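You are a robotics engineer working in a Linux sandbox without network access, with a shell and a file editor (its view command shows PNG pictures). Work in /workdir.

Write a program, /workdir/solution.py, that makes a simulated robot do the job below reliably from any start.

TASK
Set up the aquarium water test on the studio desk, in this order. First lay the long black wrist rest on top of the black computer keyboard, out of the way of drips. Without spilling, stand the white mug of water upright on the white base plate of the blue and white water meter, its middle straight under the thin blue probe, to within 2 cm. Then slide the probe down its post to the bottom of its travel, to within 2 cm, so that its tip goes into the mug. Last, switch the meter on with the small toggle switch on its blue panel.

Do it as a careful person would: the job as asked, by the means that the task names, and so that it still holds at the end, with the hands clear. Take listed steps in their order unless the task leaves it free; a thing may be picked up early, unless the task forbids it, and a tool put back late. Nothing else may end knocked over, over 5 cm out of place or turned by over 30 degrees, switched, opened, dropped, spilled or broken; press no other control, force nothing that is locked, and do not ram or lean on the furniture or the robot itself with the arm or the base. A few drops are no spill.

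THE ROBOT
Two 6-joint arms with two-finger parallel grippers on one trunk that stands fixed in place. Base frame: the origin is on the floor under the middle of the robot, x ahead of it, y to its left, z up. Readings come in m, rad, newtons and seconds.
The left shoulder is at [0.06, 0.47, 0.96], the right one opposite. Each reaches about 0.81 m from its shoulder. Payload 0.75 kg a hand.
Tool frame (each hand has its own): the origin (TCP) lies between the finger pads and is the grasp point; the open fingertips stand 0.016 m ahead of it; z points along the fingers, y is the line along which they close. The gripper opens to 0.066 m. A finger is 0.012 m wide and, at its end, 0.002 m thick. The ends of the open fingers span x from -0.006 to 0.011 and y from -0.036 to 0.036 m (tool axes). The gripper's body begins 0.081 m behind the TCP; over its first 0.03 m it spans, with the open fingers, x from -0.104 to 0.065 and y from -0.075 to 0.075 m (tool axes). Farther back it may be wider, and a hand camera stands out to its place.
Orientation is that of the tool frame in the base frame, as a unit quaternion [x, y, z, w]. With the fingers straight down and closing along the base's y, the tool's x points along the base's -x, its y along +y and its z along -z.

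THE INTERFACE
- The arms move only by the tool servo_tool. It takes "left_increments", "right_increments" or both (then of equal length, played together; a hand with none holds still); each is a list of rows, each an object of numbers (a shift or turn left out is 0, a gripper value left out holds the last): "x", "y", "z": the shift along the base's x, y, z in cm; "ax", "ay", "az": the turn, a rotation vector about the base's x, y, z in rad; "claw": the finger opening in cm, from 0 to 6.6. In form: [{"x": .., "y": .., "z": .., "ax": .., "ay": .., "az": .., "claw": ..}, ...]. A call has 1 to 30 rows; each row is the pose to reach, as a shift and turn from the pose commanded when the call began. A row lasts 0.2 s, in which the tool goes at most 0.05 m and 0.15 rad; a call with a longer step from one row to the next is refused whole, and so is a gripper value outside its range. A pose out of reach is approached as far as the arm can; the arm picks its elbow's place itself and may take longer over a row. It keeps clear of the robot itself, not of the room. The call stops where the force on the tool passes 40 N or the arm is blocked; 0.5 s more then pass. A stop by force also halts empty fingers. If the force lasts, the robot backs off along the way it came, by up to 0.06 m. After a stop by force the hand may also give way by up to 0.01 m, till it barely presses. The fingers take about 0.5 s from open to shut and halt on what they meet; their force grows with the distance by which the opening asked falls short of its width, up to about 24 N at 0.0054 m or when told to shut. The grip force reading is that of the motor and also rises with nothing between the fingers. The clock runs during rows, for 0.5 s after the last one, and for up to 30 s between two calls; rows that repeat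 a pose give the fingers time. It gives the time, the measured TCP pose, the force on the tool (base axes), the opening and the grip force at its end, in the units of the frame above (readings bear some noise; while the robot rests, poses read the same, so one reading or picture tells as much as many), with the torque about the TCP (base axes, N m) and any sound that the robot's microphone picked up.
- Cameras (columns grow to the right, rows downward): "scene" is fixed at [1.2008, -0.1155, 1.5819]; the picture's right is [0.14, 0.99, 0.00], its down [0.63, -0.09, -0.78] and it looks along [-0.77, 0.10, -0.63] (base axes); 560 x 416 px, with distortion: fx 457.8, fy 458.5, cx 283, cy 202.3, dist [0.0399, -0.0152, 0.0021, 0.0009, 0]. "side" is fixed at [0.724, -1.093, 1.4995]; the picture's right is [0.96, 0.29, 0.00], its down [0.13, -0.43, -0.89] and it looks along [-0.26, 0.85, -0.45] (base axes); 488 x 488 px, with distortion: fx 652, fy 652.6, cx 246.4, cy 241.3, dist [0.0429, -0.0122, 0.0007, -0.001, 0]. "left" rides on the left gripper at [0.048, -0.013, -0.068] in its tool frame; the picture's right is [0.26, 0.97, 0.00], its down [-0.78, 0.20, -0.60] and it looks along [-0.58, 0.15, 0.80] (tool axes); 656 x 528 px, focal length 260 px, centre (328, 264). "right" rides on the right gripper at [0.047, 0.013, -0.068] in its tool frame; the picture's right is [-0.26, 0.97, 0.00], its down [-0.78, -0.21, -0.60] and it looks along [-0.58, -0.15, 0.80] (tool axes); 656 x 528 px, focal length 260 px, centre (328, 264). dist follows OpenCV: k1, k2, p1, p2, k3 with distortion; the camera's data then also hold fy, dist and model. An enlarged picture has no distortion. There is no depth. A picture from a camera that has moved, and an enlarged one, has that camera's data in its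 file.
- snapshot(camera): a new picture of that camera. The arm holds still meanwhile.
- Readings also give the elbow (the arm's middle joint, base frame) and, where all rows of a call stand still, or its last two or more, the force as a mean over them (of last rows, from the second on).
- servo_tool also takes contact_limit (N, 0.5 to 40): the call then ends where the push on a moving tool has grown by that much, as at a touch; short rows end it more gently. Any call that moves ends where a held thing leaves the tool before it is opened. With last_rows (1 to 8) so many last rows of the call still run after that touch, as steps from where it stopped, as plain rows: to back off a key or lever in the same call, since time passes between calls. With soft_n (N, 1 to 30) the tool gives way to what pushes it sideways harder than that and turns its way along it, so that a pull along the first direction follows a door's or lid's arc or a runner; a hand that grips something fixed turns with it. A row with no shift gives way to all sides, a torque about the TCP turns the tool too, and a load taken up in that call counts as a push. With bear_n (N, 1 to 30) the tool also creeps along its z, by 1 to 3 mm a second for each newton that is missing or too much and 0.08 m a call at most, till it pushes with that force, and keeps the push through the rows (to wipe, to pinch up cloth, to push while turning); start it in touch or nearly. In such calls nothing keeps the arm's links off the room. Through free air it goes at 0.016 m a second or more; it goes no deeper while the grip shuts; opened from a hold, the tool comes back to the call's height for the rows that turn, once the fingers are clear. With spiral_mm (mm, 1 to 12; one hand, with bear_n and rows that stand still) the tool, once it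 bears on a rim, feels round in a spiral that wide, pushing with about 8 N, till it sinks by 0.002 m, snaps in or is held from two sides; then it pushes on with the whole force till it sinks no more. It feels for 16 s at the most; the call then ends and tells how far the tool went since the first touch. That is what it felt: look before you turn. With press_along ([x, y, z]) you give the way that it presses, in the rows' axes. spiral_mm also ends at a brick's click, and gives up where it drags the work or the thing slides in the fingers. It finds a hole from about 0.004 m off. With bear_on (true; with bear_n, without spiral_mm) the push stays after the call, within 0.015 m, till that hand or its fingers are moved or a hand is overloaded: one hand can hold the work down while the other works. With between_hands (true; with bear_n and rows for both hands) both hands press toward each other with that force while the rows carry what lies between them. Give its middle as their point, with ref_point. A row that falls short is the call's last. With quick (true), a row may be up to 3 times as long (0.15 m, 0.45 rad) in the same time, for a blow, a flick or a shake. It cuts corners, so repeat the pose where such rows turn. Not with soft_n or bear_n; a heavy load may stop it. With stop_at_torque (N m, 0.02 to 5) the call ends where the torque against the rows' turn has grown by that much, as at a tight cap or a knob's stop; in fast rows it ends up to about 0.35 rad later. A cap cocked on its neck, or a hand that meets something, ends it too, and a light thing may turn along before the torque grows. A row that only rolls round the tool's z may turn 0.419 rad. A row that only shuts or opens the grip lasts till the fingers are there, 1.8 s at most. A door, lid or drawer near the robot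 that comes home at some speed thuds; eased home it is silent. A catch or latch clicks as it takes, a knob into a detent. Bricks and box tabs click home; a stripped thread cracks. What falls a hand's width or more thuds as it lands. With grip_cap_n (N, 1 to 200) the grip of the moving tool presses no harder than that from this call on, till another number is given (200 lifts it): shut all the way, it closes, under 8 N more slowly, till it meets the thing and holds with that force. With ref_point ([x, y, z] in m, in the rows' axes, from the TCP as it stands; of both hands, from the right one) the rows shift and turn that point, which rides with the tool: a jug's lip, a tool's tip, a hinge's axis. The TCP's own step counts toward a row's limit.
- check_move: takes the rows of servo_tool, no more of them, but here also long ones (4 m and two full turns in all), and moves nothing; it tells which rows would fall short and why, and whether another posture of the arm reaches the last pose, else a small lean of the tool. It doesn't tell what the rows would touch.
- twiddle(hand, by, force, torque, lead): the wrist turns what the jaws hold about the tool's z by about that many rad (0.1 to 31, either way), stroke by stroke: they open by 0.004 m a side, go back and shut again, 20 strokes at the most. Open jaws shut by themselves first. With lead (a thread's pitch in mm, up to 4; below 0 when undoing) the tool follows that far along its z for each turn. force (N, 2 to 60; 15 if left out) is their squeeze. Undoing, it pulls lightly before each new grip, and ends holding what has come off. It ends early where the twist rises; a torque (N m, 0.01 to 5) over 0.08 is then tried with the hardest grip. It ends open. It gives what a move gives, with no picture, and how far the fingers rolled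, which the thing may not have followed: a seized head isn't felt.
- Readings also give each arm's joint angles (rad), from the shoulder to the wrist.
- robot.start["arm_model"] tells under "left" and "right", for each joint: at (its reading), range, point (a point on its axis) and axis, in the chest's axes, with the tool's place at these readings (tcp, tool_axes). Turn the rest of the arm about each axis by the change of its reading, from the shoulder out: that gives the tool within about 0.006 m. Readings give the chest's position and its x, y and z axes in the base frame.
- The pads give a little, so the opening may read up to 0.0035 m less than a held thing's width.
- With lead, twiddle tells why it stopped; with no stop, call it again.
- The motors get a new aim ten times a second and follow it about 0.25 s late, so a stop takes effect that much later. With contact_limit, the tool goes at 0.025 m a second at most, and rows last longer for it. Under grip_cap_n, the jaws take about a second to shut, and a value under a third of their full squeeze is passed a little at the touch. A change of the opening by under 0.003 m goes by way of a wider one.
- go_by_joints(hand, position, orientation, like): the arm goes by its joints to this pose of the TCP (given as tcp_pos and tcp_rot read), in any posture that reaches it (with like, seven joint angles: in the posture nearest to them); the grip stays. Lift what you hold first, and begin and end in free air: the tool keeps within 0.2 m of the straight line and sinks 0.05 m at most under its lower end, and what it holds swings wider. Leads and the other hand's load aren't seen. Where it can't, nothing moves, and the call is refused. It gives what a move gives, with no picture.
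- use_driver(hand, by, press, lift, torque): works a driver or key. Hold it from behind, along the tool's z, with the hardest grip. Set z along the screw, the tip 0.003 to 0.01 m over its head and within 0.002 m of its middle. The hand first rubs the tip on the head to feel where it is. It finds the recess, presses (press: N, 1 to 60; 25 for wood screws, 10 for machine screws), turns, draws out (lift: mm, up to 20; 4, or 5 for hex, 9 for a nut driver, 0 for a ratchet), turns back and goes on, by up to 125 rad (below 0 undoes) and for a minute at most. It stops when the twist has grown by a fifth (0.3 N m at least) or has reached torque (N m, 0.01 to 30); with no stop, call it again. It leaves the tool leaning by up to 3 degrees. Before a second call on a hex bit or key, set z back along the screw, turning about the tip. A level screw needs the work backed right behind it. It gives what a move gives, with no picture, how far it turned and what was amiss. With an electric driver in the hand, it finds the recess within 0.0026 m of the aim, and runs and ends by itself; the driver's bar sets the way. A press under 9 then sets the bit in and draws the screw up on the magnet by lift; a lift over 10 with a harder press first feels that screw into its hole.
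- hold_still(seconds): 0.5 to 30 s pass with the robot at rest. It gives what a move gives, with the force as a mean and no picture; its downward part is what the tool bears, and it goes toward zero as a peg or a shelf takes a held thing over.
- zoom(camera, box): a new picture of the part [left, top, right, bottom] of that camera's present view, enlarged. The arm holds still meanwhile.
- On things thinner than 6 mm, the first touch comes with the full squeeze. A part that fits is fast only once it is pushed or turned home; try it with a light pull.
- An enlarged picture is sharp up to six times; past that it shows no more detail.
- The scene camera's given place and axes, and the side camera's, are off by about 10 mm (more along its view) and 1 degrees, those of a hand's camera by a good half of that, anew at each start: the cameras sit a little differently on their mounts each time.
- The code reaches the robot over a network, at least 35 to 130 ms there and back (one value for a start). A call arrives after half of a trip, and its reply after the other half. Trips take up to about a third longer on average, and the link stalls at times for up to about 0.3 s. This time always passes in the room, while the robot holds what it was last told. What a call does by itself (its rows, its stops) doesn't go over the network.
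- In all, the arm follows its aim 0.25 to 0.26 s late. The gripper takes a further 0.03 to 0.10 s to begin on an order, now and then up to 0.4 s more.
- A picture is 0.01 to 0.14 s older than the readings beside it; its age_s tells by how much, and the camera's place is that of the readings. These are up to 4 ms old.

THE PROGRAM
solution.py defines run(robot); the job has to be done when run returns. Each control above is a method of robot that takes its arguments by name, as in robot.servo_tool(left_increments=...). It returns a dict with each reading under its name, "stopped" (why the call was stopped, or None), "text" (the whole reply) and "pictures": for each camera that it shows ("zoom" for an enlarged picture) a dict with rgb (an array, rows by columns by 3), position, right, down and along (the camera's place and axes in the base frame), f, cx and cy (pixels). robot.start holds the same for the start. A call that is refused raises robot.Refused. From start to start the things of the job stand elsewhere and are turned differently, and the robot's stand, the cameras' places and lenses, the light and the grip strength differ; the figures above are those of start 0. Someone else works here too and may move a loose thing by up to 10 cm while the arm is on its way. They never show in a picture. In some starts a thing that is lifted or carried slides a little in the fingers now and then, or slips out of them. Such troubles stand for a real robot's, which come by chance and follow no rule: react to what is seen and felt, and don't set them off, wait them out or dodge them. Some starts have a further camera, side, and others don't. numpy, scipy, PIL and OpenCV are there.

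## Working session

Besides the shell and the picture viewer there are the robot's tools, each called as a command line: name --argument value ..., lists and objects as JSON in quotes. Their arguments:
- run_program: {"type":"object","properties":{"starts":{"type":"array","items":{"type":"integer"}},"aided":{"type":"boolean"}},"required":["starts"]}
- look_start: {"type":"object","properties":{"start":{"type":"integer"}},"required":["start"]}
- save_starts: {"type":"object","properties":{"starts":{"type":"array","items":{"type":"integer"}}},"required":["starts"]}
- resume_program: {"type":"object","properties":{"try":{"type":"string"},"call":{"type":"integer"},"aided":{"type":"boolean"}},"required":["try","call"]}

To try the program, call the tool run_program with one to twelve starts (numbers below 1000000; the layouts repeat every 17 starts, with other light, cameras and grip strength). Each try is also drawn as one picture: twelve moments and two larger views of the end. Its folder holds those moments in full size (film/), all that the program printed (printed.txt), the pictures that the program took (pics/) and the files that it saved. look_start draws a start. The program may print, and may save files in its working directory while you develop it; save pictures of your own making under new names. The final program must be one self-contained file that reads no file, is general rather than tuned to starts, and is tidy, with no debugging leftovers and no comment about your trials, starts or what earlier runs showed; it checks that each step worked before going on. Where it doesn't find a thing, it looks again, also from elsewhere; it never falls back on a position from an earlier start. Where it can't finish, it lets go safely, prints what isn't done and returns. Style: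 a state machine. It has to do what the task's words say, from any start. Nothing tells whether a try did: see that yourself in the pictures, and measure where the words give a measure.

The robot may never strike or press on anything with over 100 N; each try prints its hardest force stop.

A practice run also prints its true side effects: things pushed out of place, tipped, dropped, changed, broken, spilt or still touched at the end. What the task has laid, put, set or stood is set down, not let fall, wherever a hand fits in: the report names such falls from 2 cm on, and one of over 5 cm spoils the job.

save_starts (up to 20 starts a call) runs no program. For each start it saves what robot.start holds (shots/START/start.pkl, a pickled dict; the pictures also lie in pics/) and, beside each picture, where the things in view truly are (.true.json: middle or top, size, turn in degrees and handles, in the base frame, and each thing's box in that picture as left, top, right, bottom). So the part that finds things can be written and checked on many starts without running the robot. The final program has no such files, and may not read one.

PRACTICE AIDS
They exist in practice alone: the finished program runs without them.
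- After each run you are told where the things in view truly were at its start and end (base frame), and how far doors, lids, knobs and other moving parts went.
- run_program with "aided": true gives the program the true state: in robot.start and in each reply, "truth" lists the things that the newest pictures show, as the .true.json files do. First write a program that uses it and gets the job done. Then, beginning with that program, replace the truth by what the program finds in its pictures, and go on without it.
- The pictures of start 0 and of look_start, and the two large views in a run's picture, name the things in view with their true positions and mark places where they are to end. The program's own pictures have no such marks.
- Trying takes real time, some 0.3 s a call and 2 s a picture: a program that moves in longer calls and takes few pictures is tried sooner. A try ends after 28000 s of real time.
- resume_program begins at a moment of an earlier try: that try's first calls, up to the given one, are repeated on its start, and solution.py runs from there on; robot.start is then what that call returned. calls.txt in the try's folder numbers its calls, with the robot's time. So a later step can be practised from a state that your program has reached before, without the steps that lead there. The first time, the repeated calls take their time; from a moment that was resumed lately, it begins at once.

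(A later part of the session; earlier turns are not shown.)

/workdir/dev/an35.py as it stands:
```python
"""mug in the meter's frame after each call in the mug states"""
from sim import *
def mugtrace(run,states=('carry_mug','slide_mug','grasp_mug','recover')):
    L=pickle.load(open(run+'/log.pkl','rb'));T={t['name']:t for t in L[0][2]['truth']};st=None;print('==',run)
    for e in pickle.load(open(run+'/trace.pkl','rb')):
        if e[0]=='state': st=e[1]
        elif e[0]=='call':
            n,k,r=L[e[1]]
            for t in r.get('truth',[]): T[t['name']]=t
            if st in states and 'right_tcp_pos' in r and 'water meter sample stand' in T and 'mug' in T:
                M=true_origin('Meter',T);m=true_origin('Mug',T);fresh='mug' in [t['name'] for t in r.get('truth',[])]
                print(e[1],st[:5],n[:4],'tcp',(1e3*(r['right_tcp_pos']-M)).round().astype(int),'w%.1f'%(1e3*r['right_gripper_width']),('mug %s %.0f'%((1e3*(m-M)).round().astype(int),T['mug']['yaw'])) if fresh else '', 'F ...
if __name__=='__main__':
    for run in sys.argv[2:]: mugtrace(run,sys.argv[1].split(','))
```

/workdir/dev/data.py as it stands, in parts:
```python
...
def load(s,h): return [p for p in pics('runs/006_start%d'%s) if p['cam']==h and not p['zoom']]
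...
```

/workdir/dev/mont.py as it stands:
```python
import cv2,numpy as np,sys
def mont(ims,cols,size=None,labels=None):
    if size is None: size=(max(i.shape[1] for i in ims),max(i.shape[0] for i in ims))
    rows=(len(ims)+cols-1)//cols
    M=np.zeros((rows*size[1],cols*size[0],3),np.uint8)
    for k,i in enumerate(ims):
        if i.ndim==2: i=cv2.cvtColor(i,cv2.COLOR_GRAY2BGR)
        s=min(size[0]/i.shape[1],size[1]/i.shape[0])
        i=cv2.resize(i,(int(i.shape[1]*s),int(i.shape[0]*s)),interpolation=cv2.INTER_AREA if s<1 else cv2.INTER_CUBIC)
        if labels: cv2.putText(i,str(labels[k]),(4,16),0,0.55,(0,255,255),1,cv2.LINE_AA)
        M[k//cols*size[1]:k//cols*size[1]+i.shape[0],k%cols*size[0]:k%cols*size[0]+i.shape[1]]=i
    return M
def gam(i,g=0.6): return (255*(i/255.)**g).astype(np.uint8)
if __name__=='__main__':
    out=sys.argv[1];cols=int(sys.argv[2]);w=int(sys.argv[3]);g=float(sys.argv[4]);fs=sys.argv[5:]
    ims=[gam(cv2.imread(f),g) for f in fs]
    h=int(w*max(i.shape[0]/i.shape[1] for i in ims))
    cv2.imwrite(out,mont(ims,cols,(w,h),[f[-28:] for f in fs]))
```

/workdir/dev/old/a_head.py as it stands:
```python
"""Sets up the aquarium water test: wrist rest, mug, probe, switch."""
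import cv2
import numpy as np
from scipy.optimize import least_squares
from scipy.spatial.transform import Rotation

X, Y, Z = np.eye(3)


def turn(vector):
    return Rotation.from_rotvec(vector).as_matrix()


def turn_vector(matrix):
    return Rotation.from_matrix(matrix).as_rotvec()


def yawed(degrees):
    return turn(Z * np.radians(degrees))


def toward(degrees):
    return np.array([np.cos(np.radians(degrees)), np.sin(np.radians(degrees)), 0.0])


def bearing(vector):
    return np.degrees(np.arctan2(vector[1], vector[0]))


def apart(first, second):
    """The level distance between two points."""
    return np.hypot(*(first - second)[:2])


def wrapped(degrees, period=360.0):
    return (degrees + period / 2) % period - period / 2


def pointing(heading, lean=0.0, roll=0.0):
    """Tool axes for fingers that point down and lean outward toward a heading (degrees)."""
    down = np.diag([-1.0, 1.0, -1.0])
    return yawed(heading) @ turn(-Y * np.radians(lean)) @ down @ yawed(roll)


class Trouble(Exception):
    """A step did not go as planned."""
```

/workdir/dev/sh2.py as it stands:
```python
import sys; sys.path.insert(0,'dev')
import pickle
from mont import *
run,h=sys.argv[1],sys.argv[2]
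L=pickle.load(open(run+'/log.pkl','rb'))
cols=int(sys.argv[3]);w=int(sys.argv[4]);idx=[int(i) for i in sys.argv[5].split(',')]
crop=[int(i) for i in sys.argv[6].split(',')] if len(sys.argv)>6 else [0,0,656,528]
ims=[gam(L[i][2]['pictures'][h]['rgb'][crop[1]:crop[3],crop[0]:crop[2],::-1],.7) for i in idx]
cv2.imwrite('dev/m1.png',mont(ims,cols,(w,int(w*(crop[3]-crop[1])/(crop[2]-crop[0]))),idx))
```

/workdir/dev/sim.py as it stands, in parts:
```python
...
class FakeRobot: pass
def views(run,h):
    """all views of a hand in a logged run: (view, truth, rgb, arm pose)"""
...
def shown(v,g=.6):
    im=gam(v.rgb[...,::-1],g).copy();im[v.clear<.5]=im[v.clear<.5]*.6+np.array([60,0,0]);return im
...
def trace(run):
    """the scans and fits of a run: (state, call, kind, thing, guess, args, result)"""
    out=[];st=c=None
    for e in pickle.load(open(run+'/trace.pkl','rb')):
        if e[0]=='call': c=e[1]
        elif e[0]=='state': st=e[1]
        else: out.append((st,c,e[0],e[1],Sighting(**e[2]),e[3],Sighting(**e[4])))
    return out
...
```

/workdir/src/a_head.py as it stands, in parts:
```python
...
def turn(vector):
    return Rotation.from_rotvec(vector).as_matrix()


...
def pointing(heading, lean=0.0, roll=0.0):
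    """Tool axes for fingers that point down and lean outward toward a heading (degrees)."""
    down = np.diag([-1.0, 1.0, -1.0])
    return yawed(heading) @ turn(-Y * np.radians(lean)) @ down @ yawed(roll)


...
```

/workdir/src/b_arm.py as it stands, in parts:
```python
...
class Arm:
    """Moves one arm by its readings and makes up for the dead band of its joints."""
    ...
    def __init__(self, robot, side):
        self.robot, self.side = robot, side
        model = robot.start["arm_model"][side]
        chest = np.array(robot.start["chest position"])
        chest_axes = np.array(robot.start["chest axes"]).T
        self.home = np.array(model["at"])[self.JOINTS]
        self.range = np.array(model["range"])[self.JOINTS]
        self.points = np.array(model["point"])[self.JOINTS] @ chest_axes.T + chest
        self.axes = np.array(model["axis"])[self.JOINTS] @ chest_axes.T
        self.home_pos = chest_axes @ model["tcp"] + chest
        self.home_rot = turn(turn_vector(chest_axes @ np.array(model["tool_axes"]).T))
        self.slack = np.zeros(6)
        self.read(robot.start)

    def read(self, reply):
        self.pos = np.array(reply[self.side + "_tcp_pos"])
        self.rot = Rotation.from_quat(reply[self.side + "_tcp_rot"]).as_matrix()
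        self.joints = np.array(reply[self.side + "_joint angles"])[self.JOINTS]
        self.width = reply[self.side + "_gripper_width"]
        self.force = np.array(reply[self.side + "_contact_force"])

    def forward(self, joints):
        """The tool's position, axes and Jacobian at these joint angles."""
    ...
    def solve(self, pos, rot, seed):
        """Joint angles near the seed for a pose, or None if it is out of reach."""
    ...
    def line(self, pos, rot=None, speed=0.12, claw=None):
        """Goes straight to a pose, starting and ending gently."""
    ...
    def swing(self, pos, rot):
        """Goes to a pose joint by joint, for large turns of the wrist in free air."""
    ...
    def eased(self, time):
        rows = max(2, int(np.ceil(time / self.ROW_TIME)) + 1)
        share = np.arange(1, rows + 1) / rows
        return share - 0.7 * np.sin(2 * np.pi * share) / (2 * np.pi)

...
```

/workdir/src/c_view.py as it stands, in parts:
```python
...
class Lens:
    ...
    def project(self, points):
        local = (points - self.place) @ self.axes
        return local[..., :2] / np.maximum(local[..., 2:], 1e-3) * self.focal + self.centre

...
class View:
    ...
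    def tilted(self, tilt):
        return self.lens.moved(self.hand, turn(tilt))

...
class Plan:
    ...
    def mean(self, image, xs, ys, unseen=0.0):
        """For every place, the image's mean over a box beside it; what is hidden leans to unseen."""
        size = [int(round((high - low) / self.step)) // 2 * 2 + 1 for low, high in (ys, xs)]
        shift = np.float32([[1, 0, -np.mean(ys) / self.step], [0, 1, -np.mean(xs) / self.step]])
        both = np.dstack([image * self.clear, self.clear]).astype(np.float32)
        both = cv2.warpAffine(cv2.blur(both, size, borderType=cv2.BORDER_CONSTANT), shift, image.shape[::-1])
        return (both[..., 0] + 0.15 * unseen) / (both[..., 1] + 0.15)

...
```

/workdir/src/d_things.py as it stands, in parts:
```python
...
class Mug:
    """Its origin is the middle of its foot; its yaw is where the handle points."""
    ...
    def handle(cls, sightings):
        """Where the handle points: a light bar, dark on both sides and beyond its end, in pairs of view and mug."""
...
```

```bash
cd /workdir && python dev/an35.py grasp_mug,carry_mug,recover runs/011_start15 runs/011_start17 | cut -c1-110; python dev/tr.py runs/011_start15 runs/011_start17 runs/011_start24 | grep -E "^(grasp|carry|find)_mug|==" | cut -c1-170
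```

```text
== runs/011_start15
38 grasp serv tcp [-178  199  220] w66.1 mug [-124  179  -13] -90 F [-10 -12  -2]
40 grasp serv tcp [-136  218  124] w66.1 mug [-124  179  -13] -90 F [-12 -13   0]
42 grasp serv tcp [-136  213   71] w40.2 mug [-124  179  -13] -90 F [2 4 6]
44 grasp serv tcp [-132  217   72] w16.1 mug [-124  180  -12] -91 F [-11 -15   2]
45 grasp serv tcp [-133  217   72] w16.1 mug [-125  180  -13] -91 F [10 11 -4]
46 grasp serv tcp [-136  215   69] w16.1 mug [-125  180  -13] -91 F [12 14 -4]
47 grasp serv tcp [-136  214   69] w6.8 mug [-126  180  -11] -94 F [7 8 0]
49 carry serv tcp [-138  215   80] w5.5 mug [-126  182   -3] -90 F [  1  -2 -14]
50 carry serv tcp [-137  214   90] w5.5 mug [-122  182    7] -90 F [12 16 -8]
51 carry serv tcp [-92 108 105] w4.0 mug [-112   73    6] -142 F [-13 -13  -6]
52 carry serv tcp [-94 106  95] w4.0 mug [-115   72   -3] -142 F [14 15 -6]
54 recov serv tcp [-95 104  89] w4.0 mug [-116   71  -10] -142 F [2 4 0]
55 recov serv tcp [-94 105  88] w4.0 mug [-115   71  -11] -142 F [4 7 9]
56 recov serv tcp [-94 104  87] w30.3 mug [-117   71  -13] -142 F [2 4 5]
57 recov serv tcp [-109  121  131] w30.3 mug [-117   71  -13] -142 F [-1 -2 -9]
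66 grasp serv tcp [-169   86  221] w65.8 mug [-117   71  -13] -142 F [0 2 7]
68 grasp serv tcp [-123  108  125] w65.8 mug [-117   71  -13] -142 F [-12  -9   1]
70 grasp serv tcp [-127  107   72] w39.7 mug [-117   71  -13] -142 F [2 3 7]
72 grasp serv tcp [-124  110   73] w16.3 mug [-117   71  -12] -142 F [-11 -12   2]
73 grasp serv tcp [-126  108   69] w16.0 mug [-117   70  -13] -143 F [-3 -2  2]
74 grasp serv tcp [-122  110   74] w16.0 mug [-117   70  -13] -143 F [-2 -2 -9]
75 grasp serv tcp [-122  109   75] w6.7 mug [-112   73  -12] -135 F [6 5 0]
77 carry serv tcp [-124  109   88] w6.7 mug [-115   74   -1] -135 F [  0   0 -16]
78 carry serv tcp [-121  109   96] w6.7 mug [-110   74    7] -136 F [  0   0 -14]
79 carry serv tcp [-93 106 104] w6.6 mug [-115   74   15] 176 F [-15 -15  -6]
81 carry serv tcp [-17  76 101] w9.6 mug [-34  46   1] 176 F [-16 -11  -2]
83 recov serv tcp [-17  76  96] w5.4 mug [-34  40   0] -178 F [6 7 7]
84 recov serv tcp [-15  76  95] w5.5 mug [-33  41   0] -177 F [13 12 14]
85 recov serv tcp [-17  73  90] w30.5 mug [-33  40  -1] -177 F [-1  0  4]
86 recov serv tcp [-32  91 135] w30.5 mug [-33  40  -1] -177 F [ 3  1 -8]
== runs/011_start17
38 grasp serv tcp [-160  176  213] w66.0 mug [-101  170  -13] -90 F [-11 -12  -3]
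40 grasp serv tcp [-114  197  122] w66.0 mug [-101  170  -13] -90 F [-14 -13  -1]
42 grasp serv tcp [-114  198   72] w39.7 mug [-101  170  -13] -90 F [3 2 6]
44 grasp serv tcp [-112  199   73] w16.4 mug [-101  170  -12] -91 F [-14 -16   0]
45 grasp serv tcp [-113  197   70] w15.9 mug [-101  171  -13] -91 F [ 6  9 -4]
46 grasp serv tcp [-113  197   70] w6.3 mug [-101  171  -12] -91 F [13 13  0]
48 carry serv tcp [-114  195   80] w5.6 mug [-100  170   -4] -89 F [  1   1 -16]
49 carry serv tcp [-114  197   92] w5.6 mug [-99 173   7] -89 F [16 17 -7]
50 carry serv tcp [-132  198   94] w5.6 mug [-117  174    9] -88 F [16 18 -7]
51 carry serv tcp [-98 100 107] w5.6 mug [-110   75   23] -143 F [-13 -11  -5]
52 carry serv tcp [-99  98  99] w5.6 mug [-112   75   14] -143 F [2 3 2]
54 recov serv tcp [-99  98  92] w5.6 mug [-112   74    7] -143 F [1 3 2]
55 recov serv tcp [-99  97  84] w5.6 mug [-112   74    0] -143 F [2 3 2]
56 recov serv tcp [-99  97  78] w5.6 mug [-112   74   -7] -143 F [1 3 2]
57 recov serv tcp [-99  99  73] w5.1 mug [-112   76  -11] -142 F [4 6 6]
58 recov serv tcp [-98 101  72] w4.8 mug [-111   77  -11] -141 F [ 7  9 11]
59 recov serv tcp [-99  98  69] w30.1 mug [-106   75  -13] -140 F [0 3 5]
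60 recov serv tcp [-113  108  115] w30.1 mug [-106   75  -13] -140 F [ 1  0 -9]
69 grasp serv tcp [-163   83  214] w66.1 mug [-106   75  -13] -140 F [-1  2  7]
71 grasp serv tcp [-114  106  126] w66.1 mug [-106   75  -13] -140 F [-12  -9   0]
73 grasp serv tcp [-118  105   72] w40.2 mug [-106   75  -13] -140 F [3 2 7]
75 grasp serv tcp [-118  105   70] w16.0 mug [-106   75  -13] -140 F [14 11 -4]
76 grasp serv tcp [-117  105   71] w6.3 mug [-106   79  -12] -138 F [14 10 -1]
78 carry serv tcp [-119  105   85] w6.4 mug [-108   78    0] -139 F [  0   0 -16]
79 carry serv tcp [-117  104   92] w6.4 mug [-105   78    7] -139 F [16 14 -8]
80 carry serv tcp [-97 100 102] w6.4 mug [-109   76   18] 172 F [-14 -15  -6]
82 carry serv tcp [-24  62  97] w6.4 mug [-37  39  12] 172 F [-19 -13  -5]
84 carry serv tcp [-23  62  85] w6.4 mug [-37  39   1] 172 F [4 4 4]
85 carry serv tcp [-22  63  84] w6.4 mug [-36  39   0] 172 F [6 6 8]
86 carry serv tcp [-22  63  84] w30.1 mug [-33  40  -1] 172 F [6 4 1]
87 carry serv tcp [-38  70 127] w30.1 mug [-33  40  -1] 172 F [ 0 -1 -9]
== runs/011_start15 t= 207.0
find_mug: #37 sMu 0.53 fMu 0.98/118(3,5,7)
grasp_mug: #39 sMu 0.65 fMu 0.82/91(3,4,5) #41 fMu 0.80/37(3,2,1) #43 fMu 0.83/35(3,1,0) #48 fMu 0.89/25(2,1,-2)
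carry_mug: #53 fMu 0.32/9(2,9,22)
find_mug: #65 sMu 0.58 fMu 0.88/106(5,1,6)
grasp_mug: #67 sMu 0.62 fMu 0.73/85(5,3,4) #69 fMu 0.78/36(2,2,2) #71 fMu 0.93/37(2,2,1) #76 fMu 0.93/28(0,2,0)
carry_mug: #80 fMu 0.83/25(3,2,3) fMe 1.00/24(7,5,5) #82 fMu 0.58/19(-1,2,1)
== runs/011_start17 t= 204.7
find_mug: #37 sMu 0.63 fMu 0.97/116(-2,-9,0)
grasp_mug: #39 sMu 0.64 fMu 0.80/92(1,-6,1) #41 fMu 0.89/42(1,-6,2) #43 fMu 0.95/41(1,-7,1) #47 fMu 0.93/28(0,-7,0)
carry_mug: #53 fMu 0.72/23(-6,-10,-5)
find_mug: #68 sMu 0.61 fMu 0.80/96(1,-6,0)
grasp_mug: #70 sMu 0.58 fMu 0.74/84(3,-5,3) #72 fMu 0.83/38(0,-5,2) #74 fMu 0.81/35(-1,-7,1) #77 fMu 0.87/27(-1,-7,1)
carry_mug: #81 fMu 0.60/18(-6,-7,-3) fMe 1.00/28(-1,-8,-1) #83 fMu 0.60/18(-5,-6,-4) fMe 0.93/26(-1,-5,-3)
== runs/011_start24 t= 223.1
find_mug: #38 sMu 0.42 fMu 0.95/114(8,10,9)
grasp_mug: #40 sMu 0.65 fMu 0.76/79(5,5,8) #42 fMu 0.83/38(4,0,5) #44 fMu 0.83/35(5,-1,3) #47 fMu 0.75/21(6,1,2)
carry_mug: #51 fMu 0.86/25(3,-1,2) fMe 1.00/23(9,12,4) #53 fMu 0.79/23(3,-2,2) fMe 0.95/19(6,4,1)
```

```bash
cd /workdir && cat > dev/an36.py <<'EOF'
from sim import *
ims=[];lab=[]
for run in ['runs/011_start24','runs/011_start18']:
    V={v.call:v for v in views(run,'right')};tr=trace(run)
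    a=[(c,r) for st,c,k,th,g,a,r in tr if st=='find_mug' and k=='fit'][0];b=[(c,r) for st,c,k,th,g,a,r in tr if st=='grasp_mug' and k=='fit'][0];d=[(c,r) for st,c,k,th,g,a,r in tr if st=='check_mug' and k=='fit' and th=='Mug'][1]
    print(run,[Mug.handle([(V[c],r)]) for c,r in (a,b,d)],Mug.handle([(V[c],r) for c,r in (a,b)]))
    for c,r in (a,b,d):
        v=V[c];u=v.tilted(r.tilt).project(r.origin+Z*.08).astype(int);im=np.pad(shown(v),((150,150),(150,150),(0,0)));ims.append(im[u[1]:u[1]+300,u[0]:u[0]+300]);lab.append(c)
cv2.imwrite('dev/m1.png',mont(ims,3,(400,400),lab))
EOF
python dev/an36.py
```

```text
runs/011_start24 [np.float64(165.0), np.float64(-69.0), np.float64(99.0)] 165.0
runs/011_start18 [np.float64(-144.0), np.float64(-144.0), np.float64(-138.0)] -144.0
```

View /workdir/dev/m1.png

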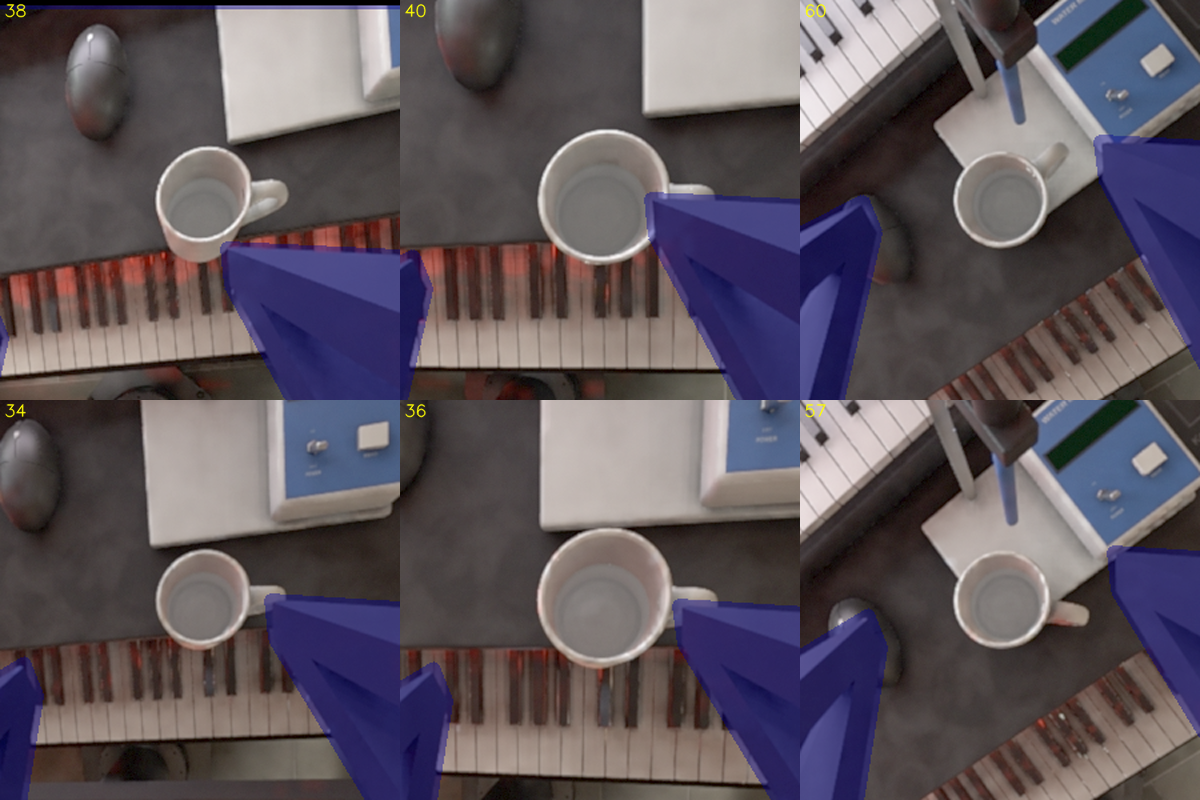

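```bash
cd /workdir && cat > dev/an37.py <<'EOF'
"""exact commanded joints (integrated rows) against the read joints"""
from sim import *
def lag(run,h):
    L=pickle.load(open(run+'/log.pkl','rb'));r=FakeRobot();r.start=L[0][2];arm=Arm(r,h)
    P,R=arm.forward(arm.joints)[:2];q=arm.joints.copy();out=[]
    for i,(n,k,rep) in enumerate(L):
        if n!='servo_tool' or h+'_increments' not in k: continue
        q0=arm.joints.copy();qs=[q]
        for row in k[h+'_increments']:
            p=P+np.array([row.get(a,0) for a in 'xyz'])/100;rr=turn(np.array([row.get(a,0) for a in('ax','ay','az')]))@R
            s=arm.solve(p,rr,qs[-1]);qs.append(s if s is not None else qs[-1])
        P,R,q=p,rr,qs[-1];arm.read(rep)
        out.append((i,q0,arm.joints.copy(),np.array(qs),arm.pos.copy(),np.array(rep[h+'_joint angles'])[2]))
    return out
if __name__=='__main__':
  for run in sorted(glob.glob('runs/011*'))+sorted(glob.glob('runs/010*')):
    o=lag(run,'right');row=run[5:]
    for j in range(6):
        up=[];dn=[]
        for i,q0,q1,qs,p,q2 in o:
            d=np.diff(qs[:,j]);d=d[np.abs(d)>1e-4]
            if len(d)<2 or abs(q1[j]-q0[j])<.004 or np.sign(d[-1])!=np.sign(q1[j]-q0[j]): continue
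            (up if q1[j]>q0[j] else dn).append(qs[-1,j]-q1[j])
        row+=' | %4.1f %4.1f ±%.1f'%(1e3*(np.median(up)-np.median(dn))/2,1e3*(np.median(up)+np.median(dn))/2,1e3*np.median(np.abs(np.r_[up-np.median(up),dn-np.median(dn)])))
    print(row,' q2 %.3f'%np.abs([x[5] for x in o]).max())
EOF
python dev/an37.py
```

```text
011_start10 |  2.4  3.9 ±2.0 | 20.7 -19.9 ±3.5 |  6.4  6.2 ±10.0 |  2.9 -15.6 ±5.5 |  4.8 -27.0 ±8.1 |  5.2 13.7 ±3.6  q2 0.000
011_start15 |  3.1 -2.0 ±2.5 | 20.3 -17.8 ±5.4 |  9.0 11.3 ±6.8 |  2.3 -5.0 ±6.8 |  3.8 -36.5 ±4.9 |  3.5  8.8 ±6.8  q2 0.000
011_start17 |  3.3 -0.4 ±2.3 | 20.4 -18.7 ±5.2 |  6.6  9.2 ±7.1 |  6.8 -5.6 ±11.4 |  2.1 -41.9 ±3.4 |  5.6 10.3 ±9.6  q2 0.000
011_start18 |  3.3 -0.9 ±2.0 | 21.4 -18.1 ±6.7 |  6.2 11.6 ±7.3 |  5.6 -13.9 ±5.1 |  2.9 -38.6 ±2.4 |  5.1 16.9 ±4.7  q2 0.000
011_start19 |  2.6 -0.5 ±3.2 | 19.9 -17.9 ±4.7 |  5.1  7.0 ±6.3 |  2.4 -11.3 ±9.3 |  5.1 -35.0 ±5.0 |  3.0 13.7 ±6.3  q2 0.000
011_start21 |  2.8 -2.0 ±3.0 | 17.0 -20.4 ±5.4 |  4.0 13.6 ±5.4 |  4.5 -12.8 ±7.8 |  3.8 -34.9 ±3.0 |  3.7 11.0 ±6.7  q2 0.000
011_start22 |  3.5 -0.5 ±2.7 | 21.5 -15.8 ±6.0 |  9.5 12.6 ±7.9 |  4.4 -17.1 ±4.8 |  1.7 -40.1 ±5.1 |  5.4 17.9 ±4.6  q2 0.000
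011_start24 |  2.6  3.6 ±1.6 | 23.4 -23.9 ±4.0 |  5.3  8.8 ±7.0 |  3.4 -17.9 ±3.7 |  2.3 -23.7 ±4.6 |  3.7 17.7 ±2.8  q2 0.000
010_start11 |  2.8 -1.2 ±3.0 | 21.8 -14.8 ±5.5 |  7.2 11.8 ±8.6 |  4.6 -18.9 ±8.2 |  3.2 -40.6 ±3.8 |  4.1 18.3 ±4.2  q2 0.000
010_start16 |  3.9  1.0 ±1.8 | 20.0 -14.6 ±5.8 |  4.6 12.1 ±5.9 |  4.2 -13.2 ±6.3 |  3.5 -38.9 ±4.4 |  5.8 15.5 ±4.9  q2 0.000
010_start3 |  2.6 -1.1 ±2.3 | 17.2 -21.6 ±7.0 |  8.9 17.3 ±8.4 |  4.8 -7.2 ±5.6 |  5.2 -41.3 ±4.8 |  3.9 13.7 ±4.0  q2 0.000
010_start6 |  3.6  2.6 ±3.1 | 20.3 -14.3 ±6.5 |  7.5 10.6 ±9.6 |  1.8 -17.2 ±5.2 |  4.5 -36.2 ±5.8 |  4.0 17.1 ±5.5  q2 0.000
```

```bash
cd /workdir && cat > dev/an38.py <<'EOF'
from an37 import *
def replay(run,h,calls):
    o=lag(run,h);print(run)
    for i,q0,q1,qs,p,q2 in o:
        if i in calls: print(i,len(qs)-1,'cmd',(1e3*(qs[-1]-qs[0])).round().astype(int),'got',(1e3*(q1-q0)).round().astype(int),'lag',(1e3*(qs[-1]-q1)).round().astype(int),'q',q1.round(2))
replay('runs/011_start10','right',list(range(64,71))+list(range(73,80)))
replay('runs/011_start24','right',list(range(97,105)))
L=pickle.load(open('runs/011_start10/log.pkl','rb'));print(np.array(L[0][2]['arm_model']['right']['range']))
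EOF
python dev/an38.py
```

```text
runs/011_start10
64 9 cmd [  76  203  310  -46 -266  432] got [  77  157  312  -38 -275  418] lag [  8   3  10 -24 -20  27] q [ 0.92  0.39  1.53 -0.55  1.24 -1.38]
65 9 cmd [ -33  175  103  -81 -243  164] got [ -28  169  112  -77 -243  161] lag [  3   9   1 -28 -20  29] q [ 0.89  0.56  1.65 -0.63  0.99 -1.22]
66 3 cmd [  7  11 -34   7  -2 -13] got [  2  12 -26   5  -2  -5] lag [  8   8  -7 -25 -19  22] q [ 0.89  0.57  1.62 -0.62  0.99 -1.23]
67 3 cmd [ 0 -1 27 -9 13 -1] got [  3   2  26 -10   6   2] lag [  5   4  -6 -25 -12  19] q [ 0.9   0.57  1.65 -0.64  1.   -1.22]
68 15 cmd [-166   21  -76   10  -77 -144] got [-159   21  -75   10  -67 -145] lag [ -2   5  -7 -25 -22  20] q [ 0.74  0.6   1.57 -0.62  0.93 -1.37]
69 4 cmd [ -4 -38  34 -19  15  -1] got [ -1  -2  21 -12   7  -7] lag [ -5 -32   6 -32 -14  26] q [ 0.74  0.59  1.59 -0.64  0.94 -1.38]
70 7 cmd [ 58 -89 -27  49 106 -28] got [ 47 -87 -18  40 108 -25] lag [  6 -34  -4 -22 -16  23] q [ 0.78  0.51  1.57 -0.6   1.04 -1.4 ]
73 9 cmd [-103  559 -512    1  310  431] got [-101  515 -499    2  296  429] lag [  4   2  -4 -16 -14  14] q [ 0.79  0.74  0.92 -0.51  1.64 -1.27]
74 9 cmd [ -19  105  193   -7 -267  124] got [ -19  107  185   -2 -263  119] lag [  4  -1   5 -21 -18  19] q [ 0.77  0.85  1.11 -0.51  1.38 -1.15]
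75 3 cmd [  1   7 -45   8  24 -10] got [  0   3 -24   2  10  -3] lag [  5   3 -16 -15  -4  12] q [ 0.77  0.86  1.09 -0.51  1.39 -1.16]
76 5 cmd [-32 -54  56 -11 -41 -17] got [-28  -9  38  -7 -29 -11] lag [  0 -42   2 -19 -15   6] q [ 0.74  0.85  1.12 -0.51  1.36 -1.17]
77 3 cmd [ -3  -5 -23   8  15  -9] got [ -2  -8 -12   7   8 -14] lag [ -1 -39 -10 -18  -8  11] q [ 0.74  0.84  1.11 -0.51  1.37 -1.18]
78 3 cmd [ -2   0  28 -13 -16  14] got [ -1  -5  22  -7 -15  11] lag [ -2 -34  -4 -24  -9  14] q [ 0.74  0.83  1.13 -0.51  1.35 -1.17]
79 7 cmd [  50  -26 -119   24  141  -34] got [  40  -16 -118   12  143  -30] lag [  8 -44  -5 -13 -11  10] q [ 0.78  0.82  1.02 -0.5   1.5  -1.2 ]
runs/011_start24
97 10 cmd [  11  589 -355 -147  196  632] got [  10  539 -328 -141  178  632] lag [ -1  -1  -4 -17 -18  11] q [ 0.69  0.8   0.84 -0.67  1.61 -1.48]
98 10 cmd [ -28  118  165   17 -239  142] got [ -30  117  150   17 -232  133] lag [  1   0  12 -17 -25  20] q [ 0.66  0.92  0.99 -0.65  1.38 -1.35]
99 3 cmd [  8   8 -34 -10  13   2] got [  2  11 -24  -5   7   1] lag [  8  -3   2 -22 -19  21] q [ 0.66  0.93  0.96 -0.66  1.39 -1.35]
100 3 cmd [  1  -1  25   9 -12  -7] got [ 2  0 21  7 -7  2] lag [  6  -4   6 -20 -24  12] q [ 0.66  0.93  0.98 -0.65  1.38 -1.34]
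101 6 cmd [-40 -36 -30 -17 -16 -27] got [-31   0 -23 -10 -14 -31] lag [ -3 -40  -1 -27 -26  16] q [ 0.63  0.93  0.96 -0.66  1.37 -1.38]
102 3 cmd [-4 -5 35 -1 -3 12] got [ -2  -4  28  -6 -10  12] lag [ -4 -40   6 -22 -18  16] q [ 0.63  0.92  0.99 -0.67  1.36 -1.36]
103 3 cmd [ -1  -1 -30  10  16 -14] got [ -2   0 -40  13  26 -19] lag [ -3 -41  16 -25 -28  20] q [ 0.63  0.92  0.95 -0.65  1.38 -1.38]
104 7 cmd [ 59 -31 -77  18 117 -28] got [ 49 -15 -81   6 115 -21] lag [  7 -58  20 -14 -26  13] q [ 0.68  0.91  0.87 -0.65  1.5  -1.4 ]
[[-3.0543  3.0543]
 [-1.8151  1.2217]
 [ 0.      0.    ]
 [ 0.0349  3.1067]
 [-3.0543  3.0543]
 [-1.8326  2.1991]
 [-3.0543  3.0543]]
```

```bash
cd /workdir && cat > dev/exp_arm.py <<'EOF'


def run(robot):
    import pickle
    arm = Arm(robot, "right"); rng = np.random.default_rng(1); out = []
    centre, rot = np.array([0.39, -0.16, 0.97]), pointing(-30, 35, 180)
    arm.swing(np.array([0.33, -0.15, 1.1]), rot); arm.line(centre, rot)
    for band in (0.009, 0.006):
        arm.DEAD_BAND = np.array([0.003, 0.018, band, 0.003, 0.005, 0.003])
        for least in (0.0, 0.8, 1.6):
            arm.eased = lambda time, least=least: Arm.eased(arm, max(time, least))
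            errs = []
            for k in range(14):
                goal = centre + rng.uniform(-0.007, 0.007, 3); q0 = arm.joints.copy(); s0 = arm.slack.copy()
                want = arm.solve(arm.forward(q0)[0] + goal - arm.pos, rot @ arm.rot.T @ arm.forward(q0)[1], q0)
                arm.line(goal, rot, 0.04); errs.append(np.linalg.norm(arm.pos - goal)); out.append((band, least, q0, want, arm.joints.copy(), s0, arm.slack.copy(), arm.pos - goal))
            print(band, least, "median %.1f max %.1f" % (1e3 * np.median(errs), 1e3 * max(errs)))
    pickle.dump(out, open("out.pkl", "wb"))
EOF
cat src/a_head.py src/b_arm.py dev/exp_arm.py > solution.py
```

```text
(no output)
```

run_program --starts '[10,21]' --aided true

```text
start 10: the program ran to its end; ended at 166 s after 87 calls; force stops 0; side effects: none; picture: runs/012_start10/film.png
truly, at the start (base frame, m): wrist rest middle [0.435, 0.402, 0.798], turned 89.0 degrees; computer keyboard middle [0.575, 0.322, 0.801], turned -89.0 degrees; mug middle [0.389, -0.065, 0.837], turned -90.0 degrees; water meter sample stand top [0.52, -0.246, 0.802], turned -90.0 degrees; water meter probe middle [0.548, -0.246, 1.03], slid to 0.0011 (shut 0.0, open 0.103); water meter power switch middle [0.499, -0.336, 0.854], turned to -0.0 degrees (shut 0.0, open 50.0); water meter read button middle [0.505, -0.383, 0.845], slid to -0.0 (shut 0.0, open 0.002); computer keyboard space bar key middle [0.519, 0.396, 0.806], slid to -0.0 (shut 0.0, open 0.002); stage piano a sharp one key middle [0.327, 0.462, 0.736], turned to -0.0 degrees (shut 0.0, open 3.0); stage piano g sharp one key middle [0.327, 0.488, 0.736], turned to -0.0 degrees (shut 0.0, open 3.0); stage piano f sharp one key middle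 [0.327, 0.515, 0.736], turned to -0.0 degrees (shut 0.0, open 3.0); computer keyboard z key middle [0.539, 0.504, 0.806], slid to -0.0 (shut 0.0, open 0.002); stage piano c sharp two key middle [0.327, 0.42, 0.736], turned to -0.0 degrees (shut 0.0, open 3.0); stage piano c sharp six key middle [0.327, -0.241, 0.736], turned to -0.0 degrees (shut 0.0, open 3.0); stage piano a sharp five key middle [0.327, -0.199, 0.736], turned to -0.0 degrees (shut 0.0, open 3.0); stage piano a one key middle [0.29, 0.476, 0.728], turned to -0.0 degrees (shut 0.0, open 3.0)
truly, at the end (base frame, m): wrist rest middle [0.435, 0.402, 0.798], turned 89.0 degrees; computer keyboard middle [0.575, 0.322, 0.801], turned -89.0 degrees; mug middle [0.389, -0.065, 0.837], turned -90.0 degrees; water meter sample stand top [0.52, -0.246, 0.802], turned -90.0 degrees; water meter probe middle [0.548, -0.246, 1.03], slid to 0.0011 (shut 0.0, open 0.103); water meter power switch middle [0.499, -0.336, 0.854], turned to -0.0 degrees (shut 0.0, open 50.0); stage piano f sharp five key middle [0.327, -0.146, 0.736], turned to -0.0 degrees (shut 0.0, open 3.0); stage piano g sharp five key middle [0.327, -0.173, 0.736], turned to -0.0 degrees (shut 0.0, open 3.0); computer mouse middle [0.55, -0.045, 0.811], turned -98.0 degrees; stage piano a sharp five key middle [0.327, -0.199, 0.736], turned to -0.0 degrees (shut 0.0, open 3.0); stage piano d sharp five key middle [0.327, -0.104, 0.736], turned to -0.0 degrees (shut 0.0, open 3.0); stage piano c sharp five key middle [0.327, -0.076, 0.736], turned to -0.0 degrees (shut 0.0, open 3.0); stage piano c sharp six key middle [0.327, -0.241, 0.736], turned to -0.0 degrees (shut 0.0, open 3.0); stage piano g five key middle [0.289, -0.16, 0.728],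 turned to -0.0 degrees (shut 0.0, open 3.0); stage piano f five key middle [0.29, -0.135, 0.728], turned to -0.0 degrees (shut 0.0, open 3.0); stage piano e five key middle [0.291, -0.116, 0.728], turned to -0.0 degrees (shut 0.0, open 3.0)
truly, parts that move: water meter probe slides from 0 (shut) to 103 (open) mm: 1.1 at the start, 1.1 to 1.1 on the way, 1.1 at the end; water meter power switch turns from 0 (shut) to 50 (open) degrees: -0 at the start, -0 to -0 on the way, -0 at the end; water meter read button slides from 0 (shut) to 2 (open) mm: -0 at the start, -0 to -0 on the way, -0 at the end; computer keyboard space bar key slides from 0 (shut) to 2 (open) mm: -0 at the start, -0 to -0 on the way, -0 at the end; stage piano a sharp one key turns from 0 (shut) to 3 (open) degrees: -0 at the start, -0 to -0 on the way, -0 at the end; stage piano g sharp one key turns from 0 (shut) to 3 (open) degrees: -0 at the start, -0 to -0 on the way, -0 at the end; stage piano f sharp one key turns from 0 (shut) to 3 (open) degrees: -0 at the start, -0 to -0 on the way, -0 at the end; computer keyboard z key slides from 0 (shut) to 2 (open) mm: -0 at the start, -0 to -0 on the way, -0 at the end
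0.009 0.0 median 2.2 max 4.2
0.009 0.8 median 1.8 max 3.1
0.009 1.6 median 1.9 max 5.7
0.006 0.0 median 1.5 max 4.2
0.006 0.8 median 1.2 max 2.4
0.006 1.6 median 1.4 max 2.6

start 21: the program ran to its end; ended at 168 s after 87 calls; force stops 0; side effects: none; picture: runs/012_start21/film.png
truly, at the start (base frame, m): wrist rest middle [0.42, 0.36, 0.798], turned -87.0 degrees; computer keyboard middle [0.575, 0.322, 0.801], turned -89.0 degrees; mug middle [0.398, -0.026, 0.837], turned -90.0 degrees; water meter sample stand top [0.52, -0.246, 0.802], turned -90.0 degrees; water meter probe middle [0.548, -0.246, 1.03], slid to 0.0011 (shut 0.0, open 0.103); water meter power switch middle [0.5, -0.336, 0.854], turned to -0.0 degrees (shut 0.0, open 50.0); computer keyboard space bar key middle [0.519, 0.396, 0.806], slid to -0.0 (shut 0.0, open 0.002); water meter read button middle [0.505, -0.383, 0.845], slid to -0.0 (shut 0.0, open 0.002); stage piano a sharp one key middle [0.327, 0.462, 0.736], turned to -0.0 degrees (shut 0.0, open 3.0); stage piano g sharp one key middle [0.327, 0.488, 0.736], turned to -0.0 degrees (shut 0.0, open 3.0); computer keyboard z key middle [0.539, 0.504, 0.806], slid to -0.0 (shut 0.0, open 0.002); stage piano f sharp one key middle [0.327, 0.515, 0.736], turned to -0.0 degrees (shut 0.0, open 3.0); stage piano c sharp two key middle [0.327, 0.42, 0.736], turned to -0.0 degrees (shut 0.0, open 3.0); stage piano c sharp six key middle [0.327, -0.241, 0.736], turned to -0.0 degrees (shut 0.0, open 3.0); stage piano a one key middle [0.289, 0.476, 0.728], turned to -0.0 degrees (shut 0.0, open 3.0); stage piano d sharp two key middle [0.327, 0.392, 0.736], turned to -0.0 degrees (shut 0.0, open 3.0)
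truly, at the end (base frame, m): wrist rest middle [0.42, 0.36, 0.798], turned -87.0 degrees; computer keyboard middle [0.575, 0.322, 0.801], turned -89.0 degrees; mug middle [0.398, -0.026, 0.837], turned -90.0 degrees; water meter sample stand top [0.52, -0.246, 0.802], turned -90.0 degrees; water meter probe middle [0.548, -0.246, 1.03], slid to 0.0011 (shut 0.0, open 0.103); water meter power switch middle [0.5, -0.336, 0.854], turned to -0.0 degrees (shut 0.0, open 50.0); stage piano g sharp five key middle [0.327, -0.172, 0.736], turned to -0.0 degrees (shut 0.0, open 3.0); stage piano f sharp five key middle [0.327, -0.146, 0.736], turned to -0.0 degrees (shut 0.0, open 3.0); stage piano a sharp five key middle [0.327, -0.199, 0.736], turned to -0.0 degrees (shut 0.0, open 3.0); stage piano d sharp five key middle [0.327, -0.104, 0.736], turned to -0.0 degrees (shut 0.0, open 3.0); stage piano c sharp six key middle [0.327, -0.241, 0.736], turned to -0.0 degrees (shut 0.0, open 3.0); computer mouse middle [0.55, -0.045, 0.811], turned -98.0 degrees; stage piano c sharp five key middle [0.327, -0.076, 0.736], turned to -0.0 degrees (shut 0.0, open 3.0); stage piano g five key middle [0.289, -0.16, 0.728], turned to -0.0 degrees (shut 0.0, open 3.0); stage piano a five key middle [0.289, -0.185, 0.728], turned to -0.0 degrees (shut 0.0, open 3.0); stage piano f five key middle [0.29, -0.135, 0.728], turned to -0.0 degrees (shut 0.0, open 3.0)
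truly, parts that move: water meter probe slides from 0 (shut) to 103 (open) mm: 1.1 at the start, 1.1 to 1.1 on the way, 1.1 at the end; water meter power switch turns from 0 (shut) to 50 (open) degrees: -0 at the start, -0 to -0 on the way, -0 at the end; computer keyboard space bar key slides from 0 (shut) to 2 (open) mm: -0 at the start, -0 to -0 on the way, -0 at the end; water meter read button slides from 0 (shut) to 2 (open) mm: -0 at the start, -0 to -0 on the way, -0 at the end; stage piano a sharp one key turns from 0 (shut) to 3 (open) degrees: -0 at the start, -0 to -0 on the way, -0 at the end; stage piano g sharp one key turns from 0 (shut) to 3 (open) degrees: -0 at the start, -0 to -0 on the way, -0 at the end; computer keyboard z key slides from 0 (shut) to 2 (open) mm: -0 at the start, -0 to -0 on the way, -0 at the end; stage piano f sharp one key turns from 0 (shut) to 3 (open) degrees: -0 at the start, -0 to -0 on the way, -0 at the end
0.009 0.0 median 1.5 max 2.3
0.009 0.8 median 1.4 max 2.1
0.009 1.6 median 2.6 max 4.3
0.006 0.0 median 1.6 max 4.1
0.006 0.8 median 1.8 max 3.7
0.006 1.6 median 2.6 max 4.0
```

```bash
cd /workdir && cat > dev/an39.py <<'EOF'
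import pickle,numpy as np
for s in (10,21):
    O=pickle.load(open('runs/012_start%d/out.pkl'%s,'rb'))
    for band in(.009,.006):
      for least in(0,.8,1.6):
        o=[x for x in O if x[0]==band and x[1]==least];row='%d %.3f %.1f'%(s,band,least)
        for j in range(6):
            rev=[(x[4][j]-x[3][j])*np.sign(x[3][j]-x[2][j]) for x in o if abs(x[3][j]-x[2][j])>.0012 and np.sign(x[3][j]-x[2][j])!=np.sign(x[5][j])]
            row+=' | %5.1f±%.1f'%(1e3*np.mean(rev),1e3*np.std(rev))
        print(row)
EOF
python dev/an39.py
```

```text
10 0.009 0.0 |   0.4±2.3 |   0.4±1.8 |   4.5±2.7 |  -0.5±3.4 |   2.6±3.2 |   3.3±3.4
10 0.009 0.8 |   0.6±1.8 |  -0.2±2.0 |   5.7±3.3 |   1.4±2.6 |   6.6±3.4 |   1.5±4.5
10 0.009 1.6 |  -0.3±1.1 |  -1.5±3.2 |   6.1±6.9 |  -0.4±1.9 |   5.3±4.2 |  -0.8±4.4
10 0.006 0.0 |  -0.4±2.1 |  -0.5±2.2 |  -1.5±5.1 |   1.2±4.3 |   3.5±3.9 |  -2.0±2.3
10 0.006 0.8 |   1.1±1.8 |  -0.5±3.1 |  -2.2±4.4 |  -0.5±1.9 |   0.9±3.2 |  -3.2±4.4
10 0.006 1.6 |  -1.0±1.6 |   0.2±2.4 |  -0.2±4.1 |   2.3±3.2 |   6.8±1.9 |  -1.5±4.5
21 0.009 0.0 |   1.9±1.2 |  -1.2±1.9 |   4.9±4.2 |   2.9±4.3 |   1.3±3.4 |   1.0±3.2
21 0.009 0.8 |   1.0±1.3 |   1.0±3.0 |   0.4±4.5 |   1.7±2.3 |  -1.7±3.1 |   0.6±2.8
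21 0.009 1.6 |   2.1±2.8 |  -0.4±2.3 |   4.2±6.4 |   1.9±3.7 |   3.7±3.3 |   4.0±6.0
21 0.006 0.0 |   2.9±1.4 |  -0.5±3.0 |  -2.0±3.1 |   2.9±3.4 |   2.8±4.9 |   2.6±4.2
21 0.006 0.8 |   3.3±1.9 |  -0.8±2.6 |  -5.1±3.9 |   1.3±2.6 |   1.0±3.8 |   1.0±4.1
21 0.006 1.6 |   4.3±2.3 |  -0.7±2.5 |  -3.7±4.4 |   1.6±3.0 |   2.6±2.8 |   3.6±4.6
```

```bash
cd /workdir && python - <<'EOF'
import pickle,numpy as np
L=pickle.load(open('runs/011_start15/log.pkl','rb'))
for i in (48,49,50,51,52,54,55,56,79,81,83):
    r=L[i][2];t=[t for t in r['truth'] if t['name']=='mug'][0]
    print(i,r.get('t'),{k:v for k,v in t.items() if k not in('name','box','boxes')},r.get('right_gripper_force'),len(L[i][1].get('right_increments',[])))
EOF
python dev/sh2.py runs/011_start15 right 3 440 48,53,76,80,82,43
```

```text
48 None {'centre': [0.443, -0.135, 0.839], 'size': [0.116, 0.078, 0.095], 'yaw': -94.0, 'tilt': 2, 'foot_top_z': [0.789, 0.888], 'handles': [[0.439, -0.188, 0.847]]} None 0
49 76.9 {'centre': [0.444, -0.133, 0.847], 'size': [0.116, 0.078, 0.095], 'yaw': -90.0, 'tilt': 4, 'foot_top_z': [0.796, 0.899], 'handles': [[0.444, -0.187, 0.854]]} 32.8 5
50 78.2 {'centre': [0.448, -0.133, 0.857], 'size': [0.116, 0.078, 0.095], 'yaw': -90.0, 'tilt': 6, 'foot_top_z': [0.805, 0.91], 'handles': [[0.447, -0.187, 0.863]]} 33.1 4
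51 83.2 {'centre': [0.443, -0.235, 0.856], 'size': [0.116, 0.078, 0.095], 'yaw': -142.0, 'tilt': 2, 'foot_top_z': [0.806, 0.906], 'handles': [[0.401, -0.268, 0.866]]} 32.5 22
52 84.4 {'centre': [0.44, -0.236, 0.847], 'size': [0.116, 0.078, 0.095], 'yaw': -142.0, 'tilt': 2, 'foot_top_z': [0.796, 0.897], 'handles': [[0.398, -0.269, 0.857]]} 33.3 3
54 85.9 {'centre': [0.439, -0.237, 0.84], 'size': [0.116, 0.078, 0.095], 'yaw': -142.0, 'tilt': 2, 'foot_top_z': [0.79, 0.891], 'handles': [[0.398, -0.27, 0.85]]} 33.0 4
55 87.2 {'centre': [0.44, -0.237, 0.839], 'size': [0.116, 0.078, 0.095], 'yaw': -142.0, 'tilt': 2, 'foot_top_z': [0.789, 0.889], 'handles': [[0.398, -0.27, 0.849]]} 33.4 4
56 89.0 {'centre': [0.438, -0.237, 0.837], 'size': [0.116, 0.078, 0.095], 'yaw': -142.0, 'tilt': 0, 'foot_top_z': [0.79, 0.885], 'handles': [[0.396, -0.27, 0.845]]} 0.1 5
79 123.3 {'centre': [0.436, -0.221, 0.865], 'size': [0.116, 0.078, 0.095], 'yaw': 176.0, 'tilt': 2, 'foot_top_z': [0.814, 0.915], 'handles': [[0.383, -0.218, 0.871]]} 32.9 20
81 125.8 {'centre': [0.517, -0.249, 0.851], 'size': [0.116, 0.078, 0.095], 'yaw': 176.0, 'tilt': 5, 'foot_top_z': [0.797, 0.905], 'handles': [[0.463, -0.246, 0.855]]} 0.3 9
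83 127.3 {'centre': [0.517, -0.257, 0.85], 'size': [0.116, 0.078, 0.095], 'yaw': -178.0, 'tilt': 2, 'foot_top_z': [0.8, 0.9], 'handles': [[0.463, -0.259, 0.857]]} 32.7 4
```

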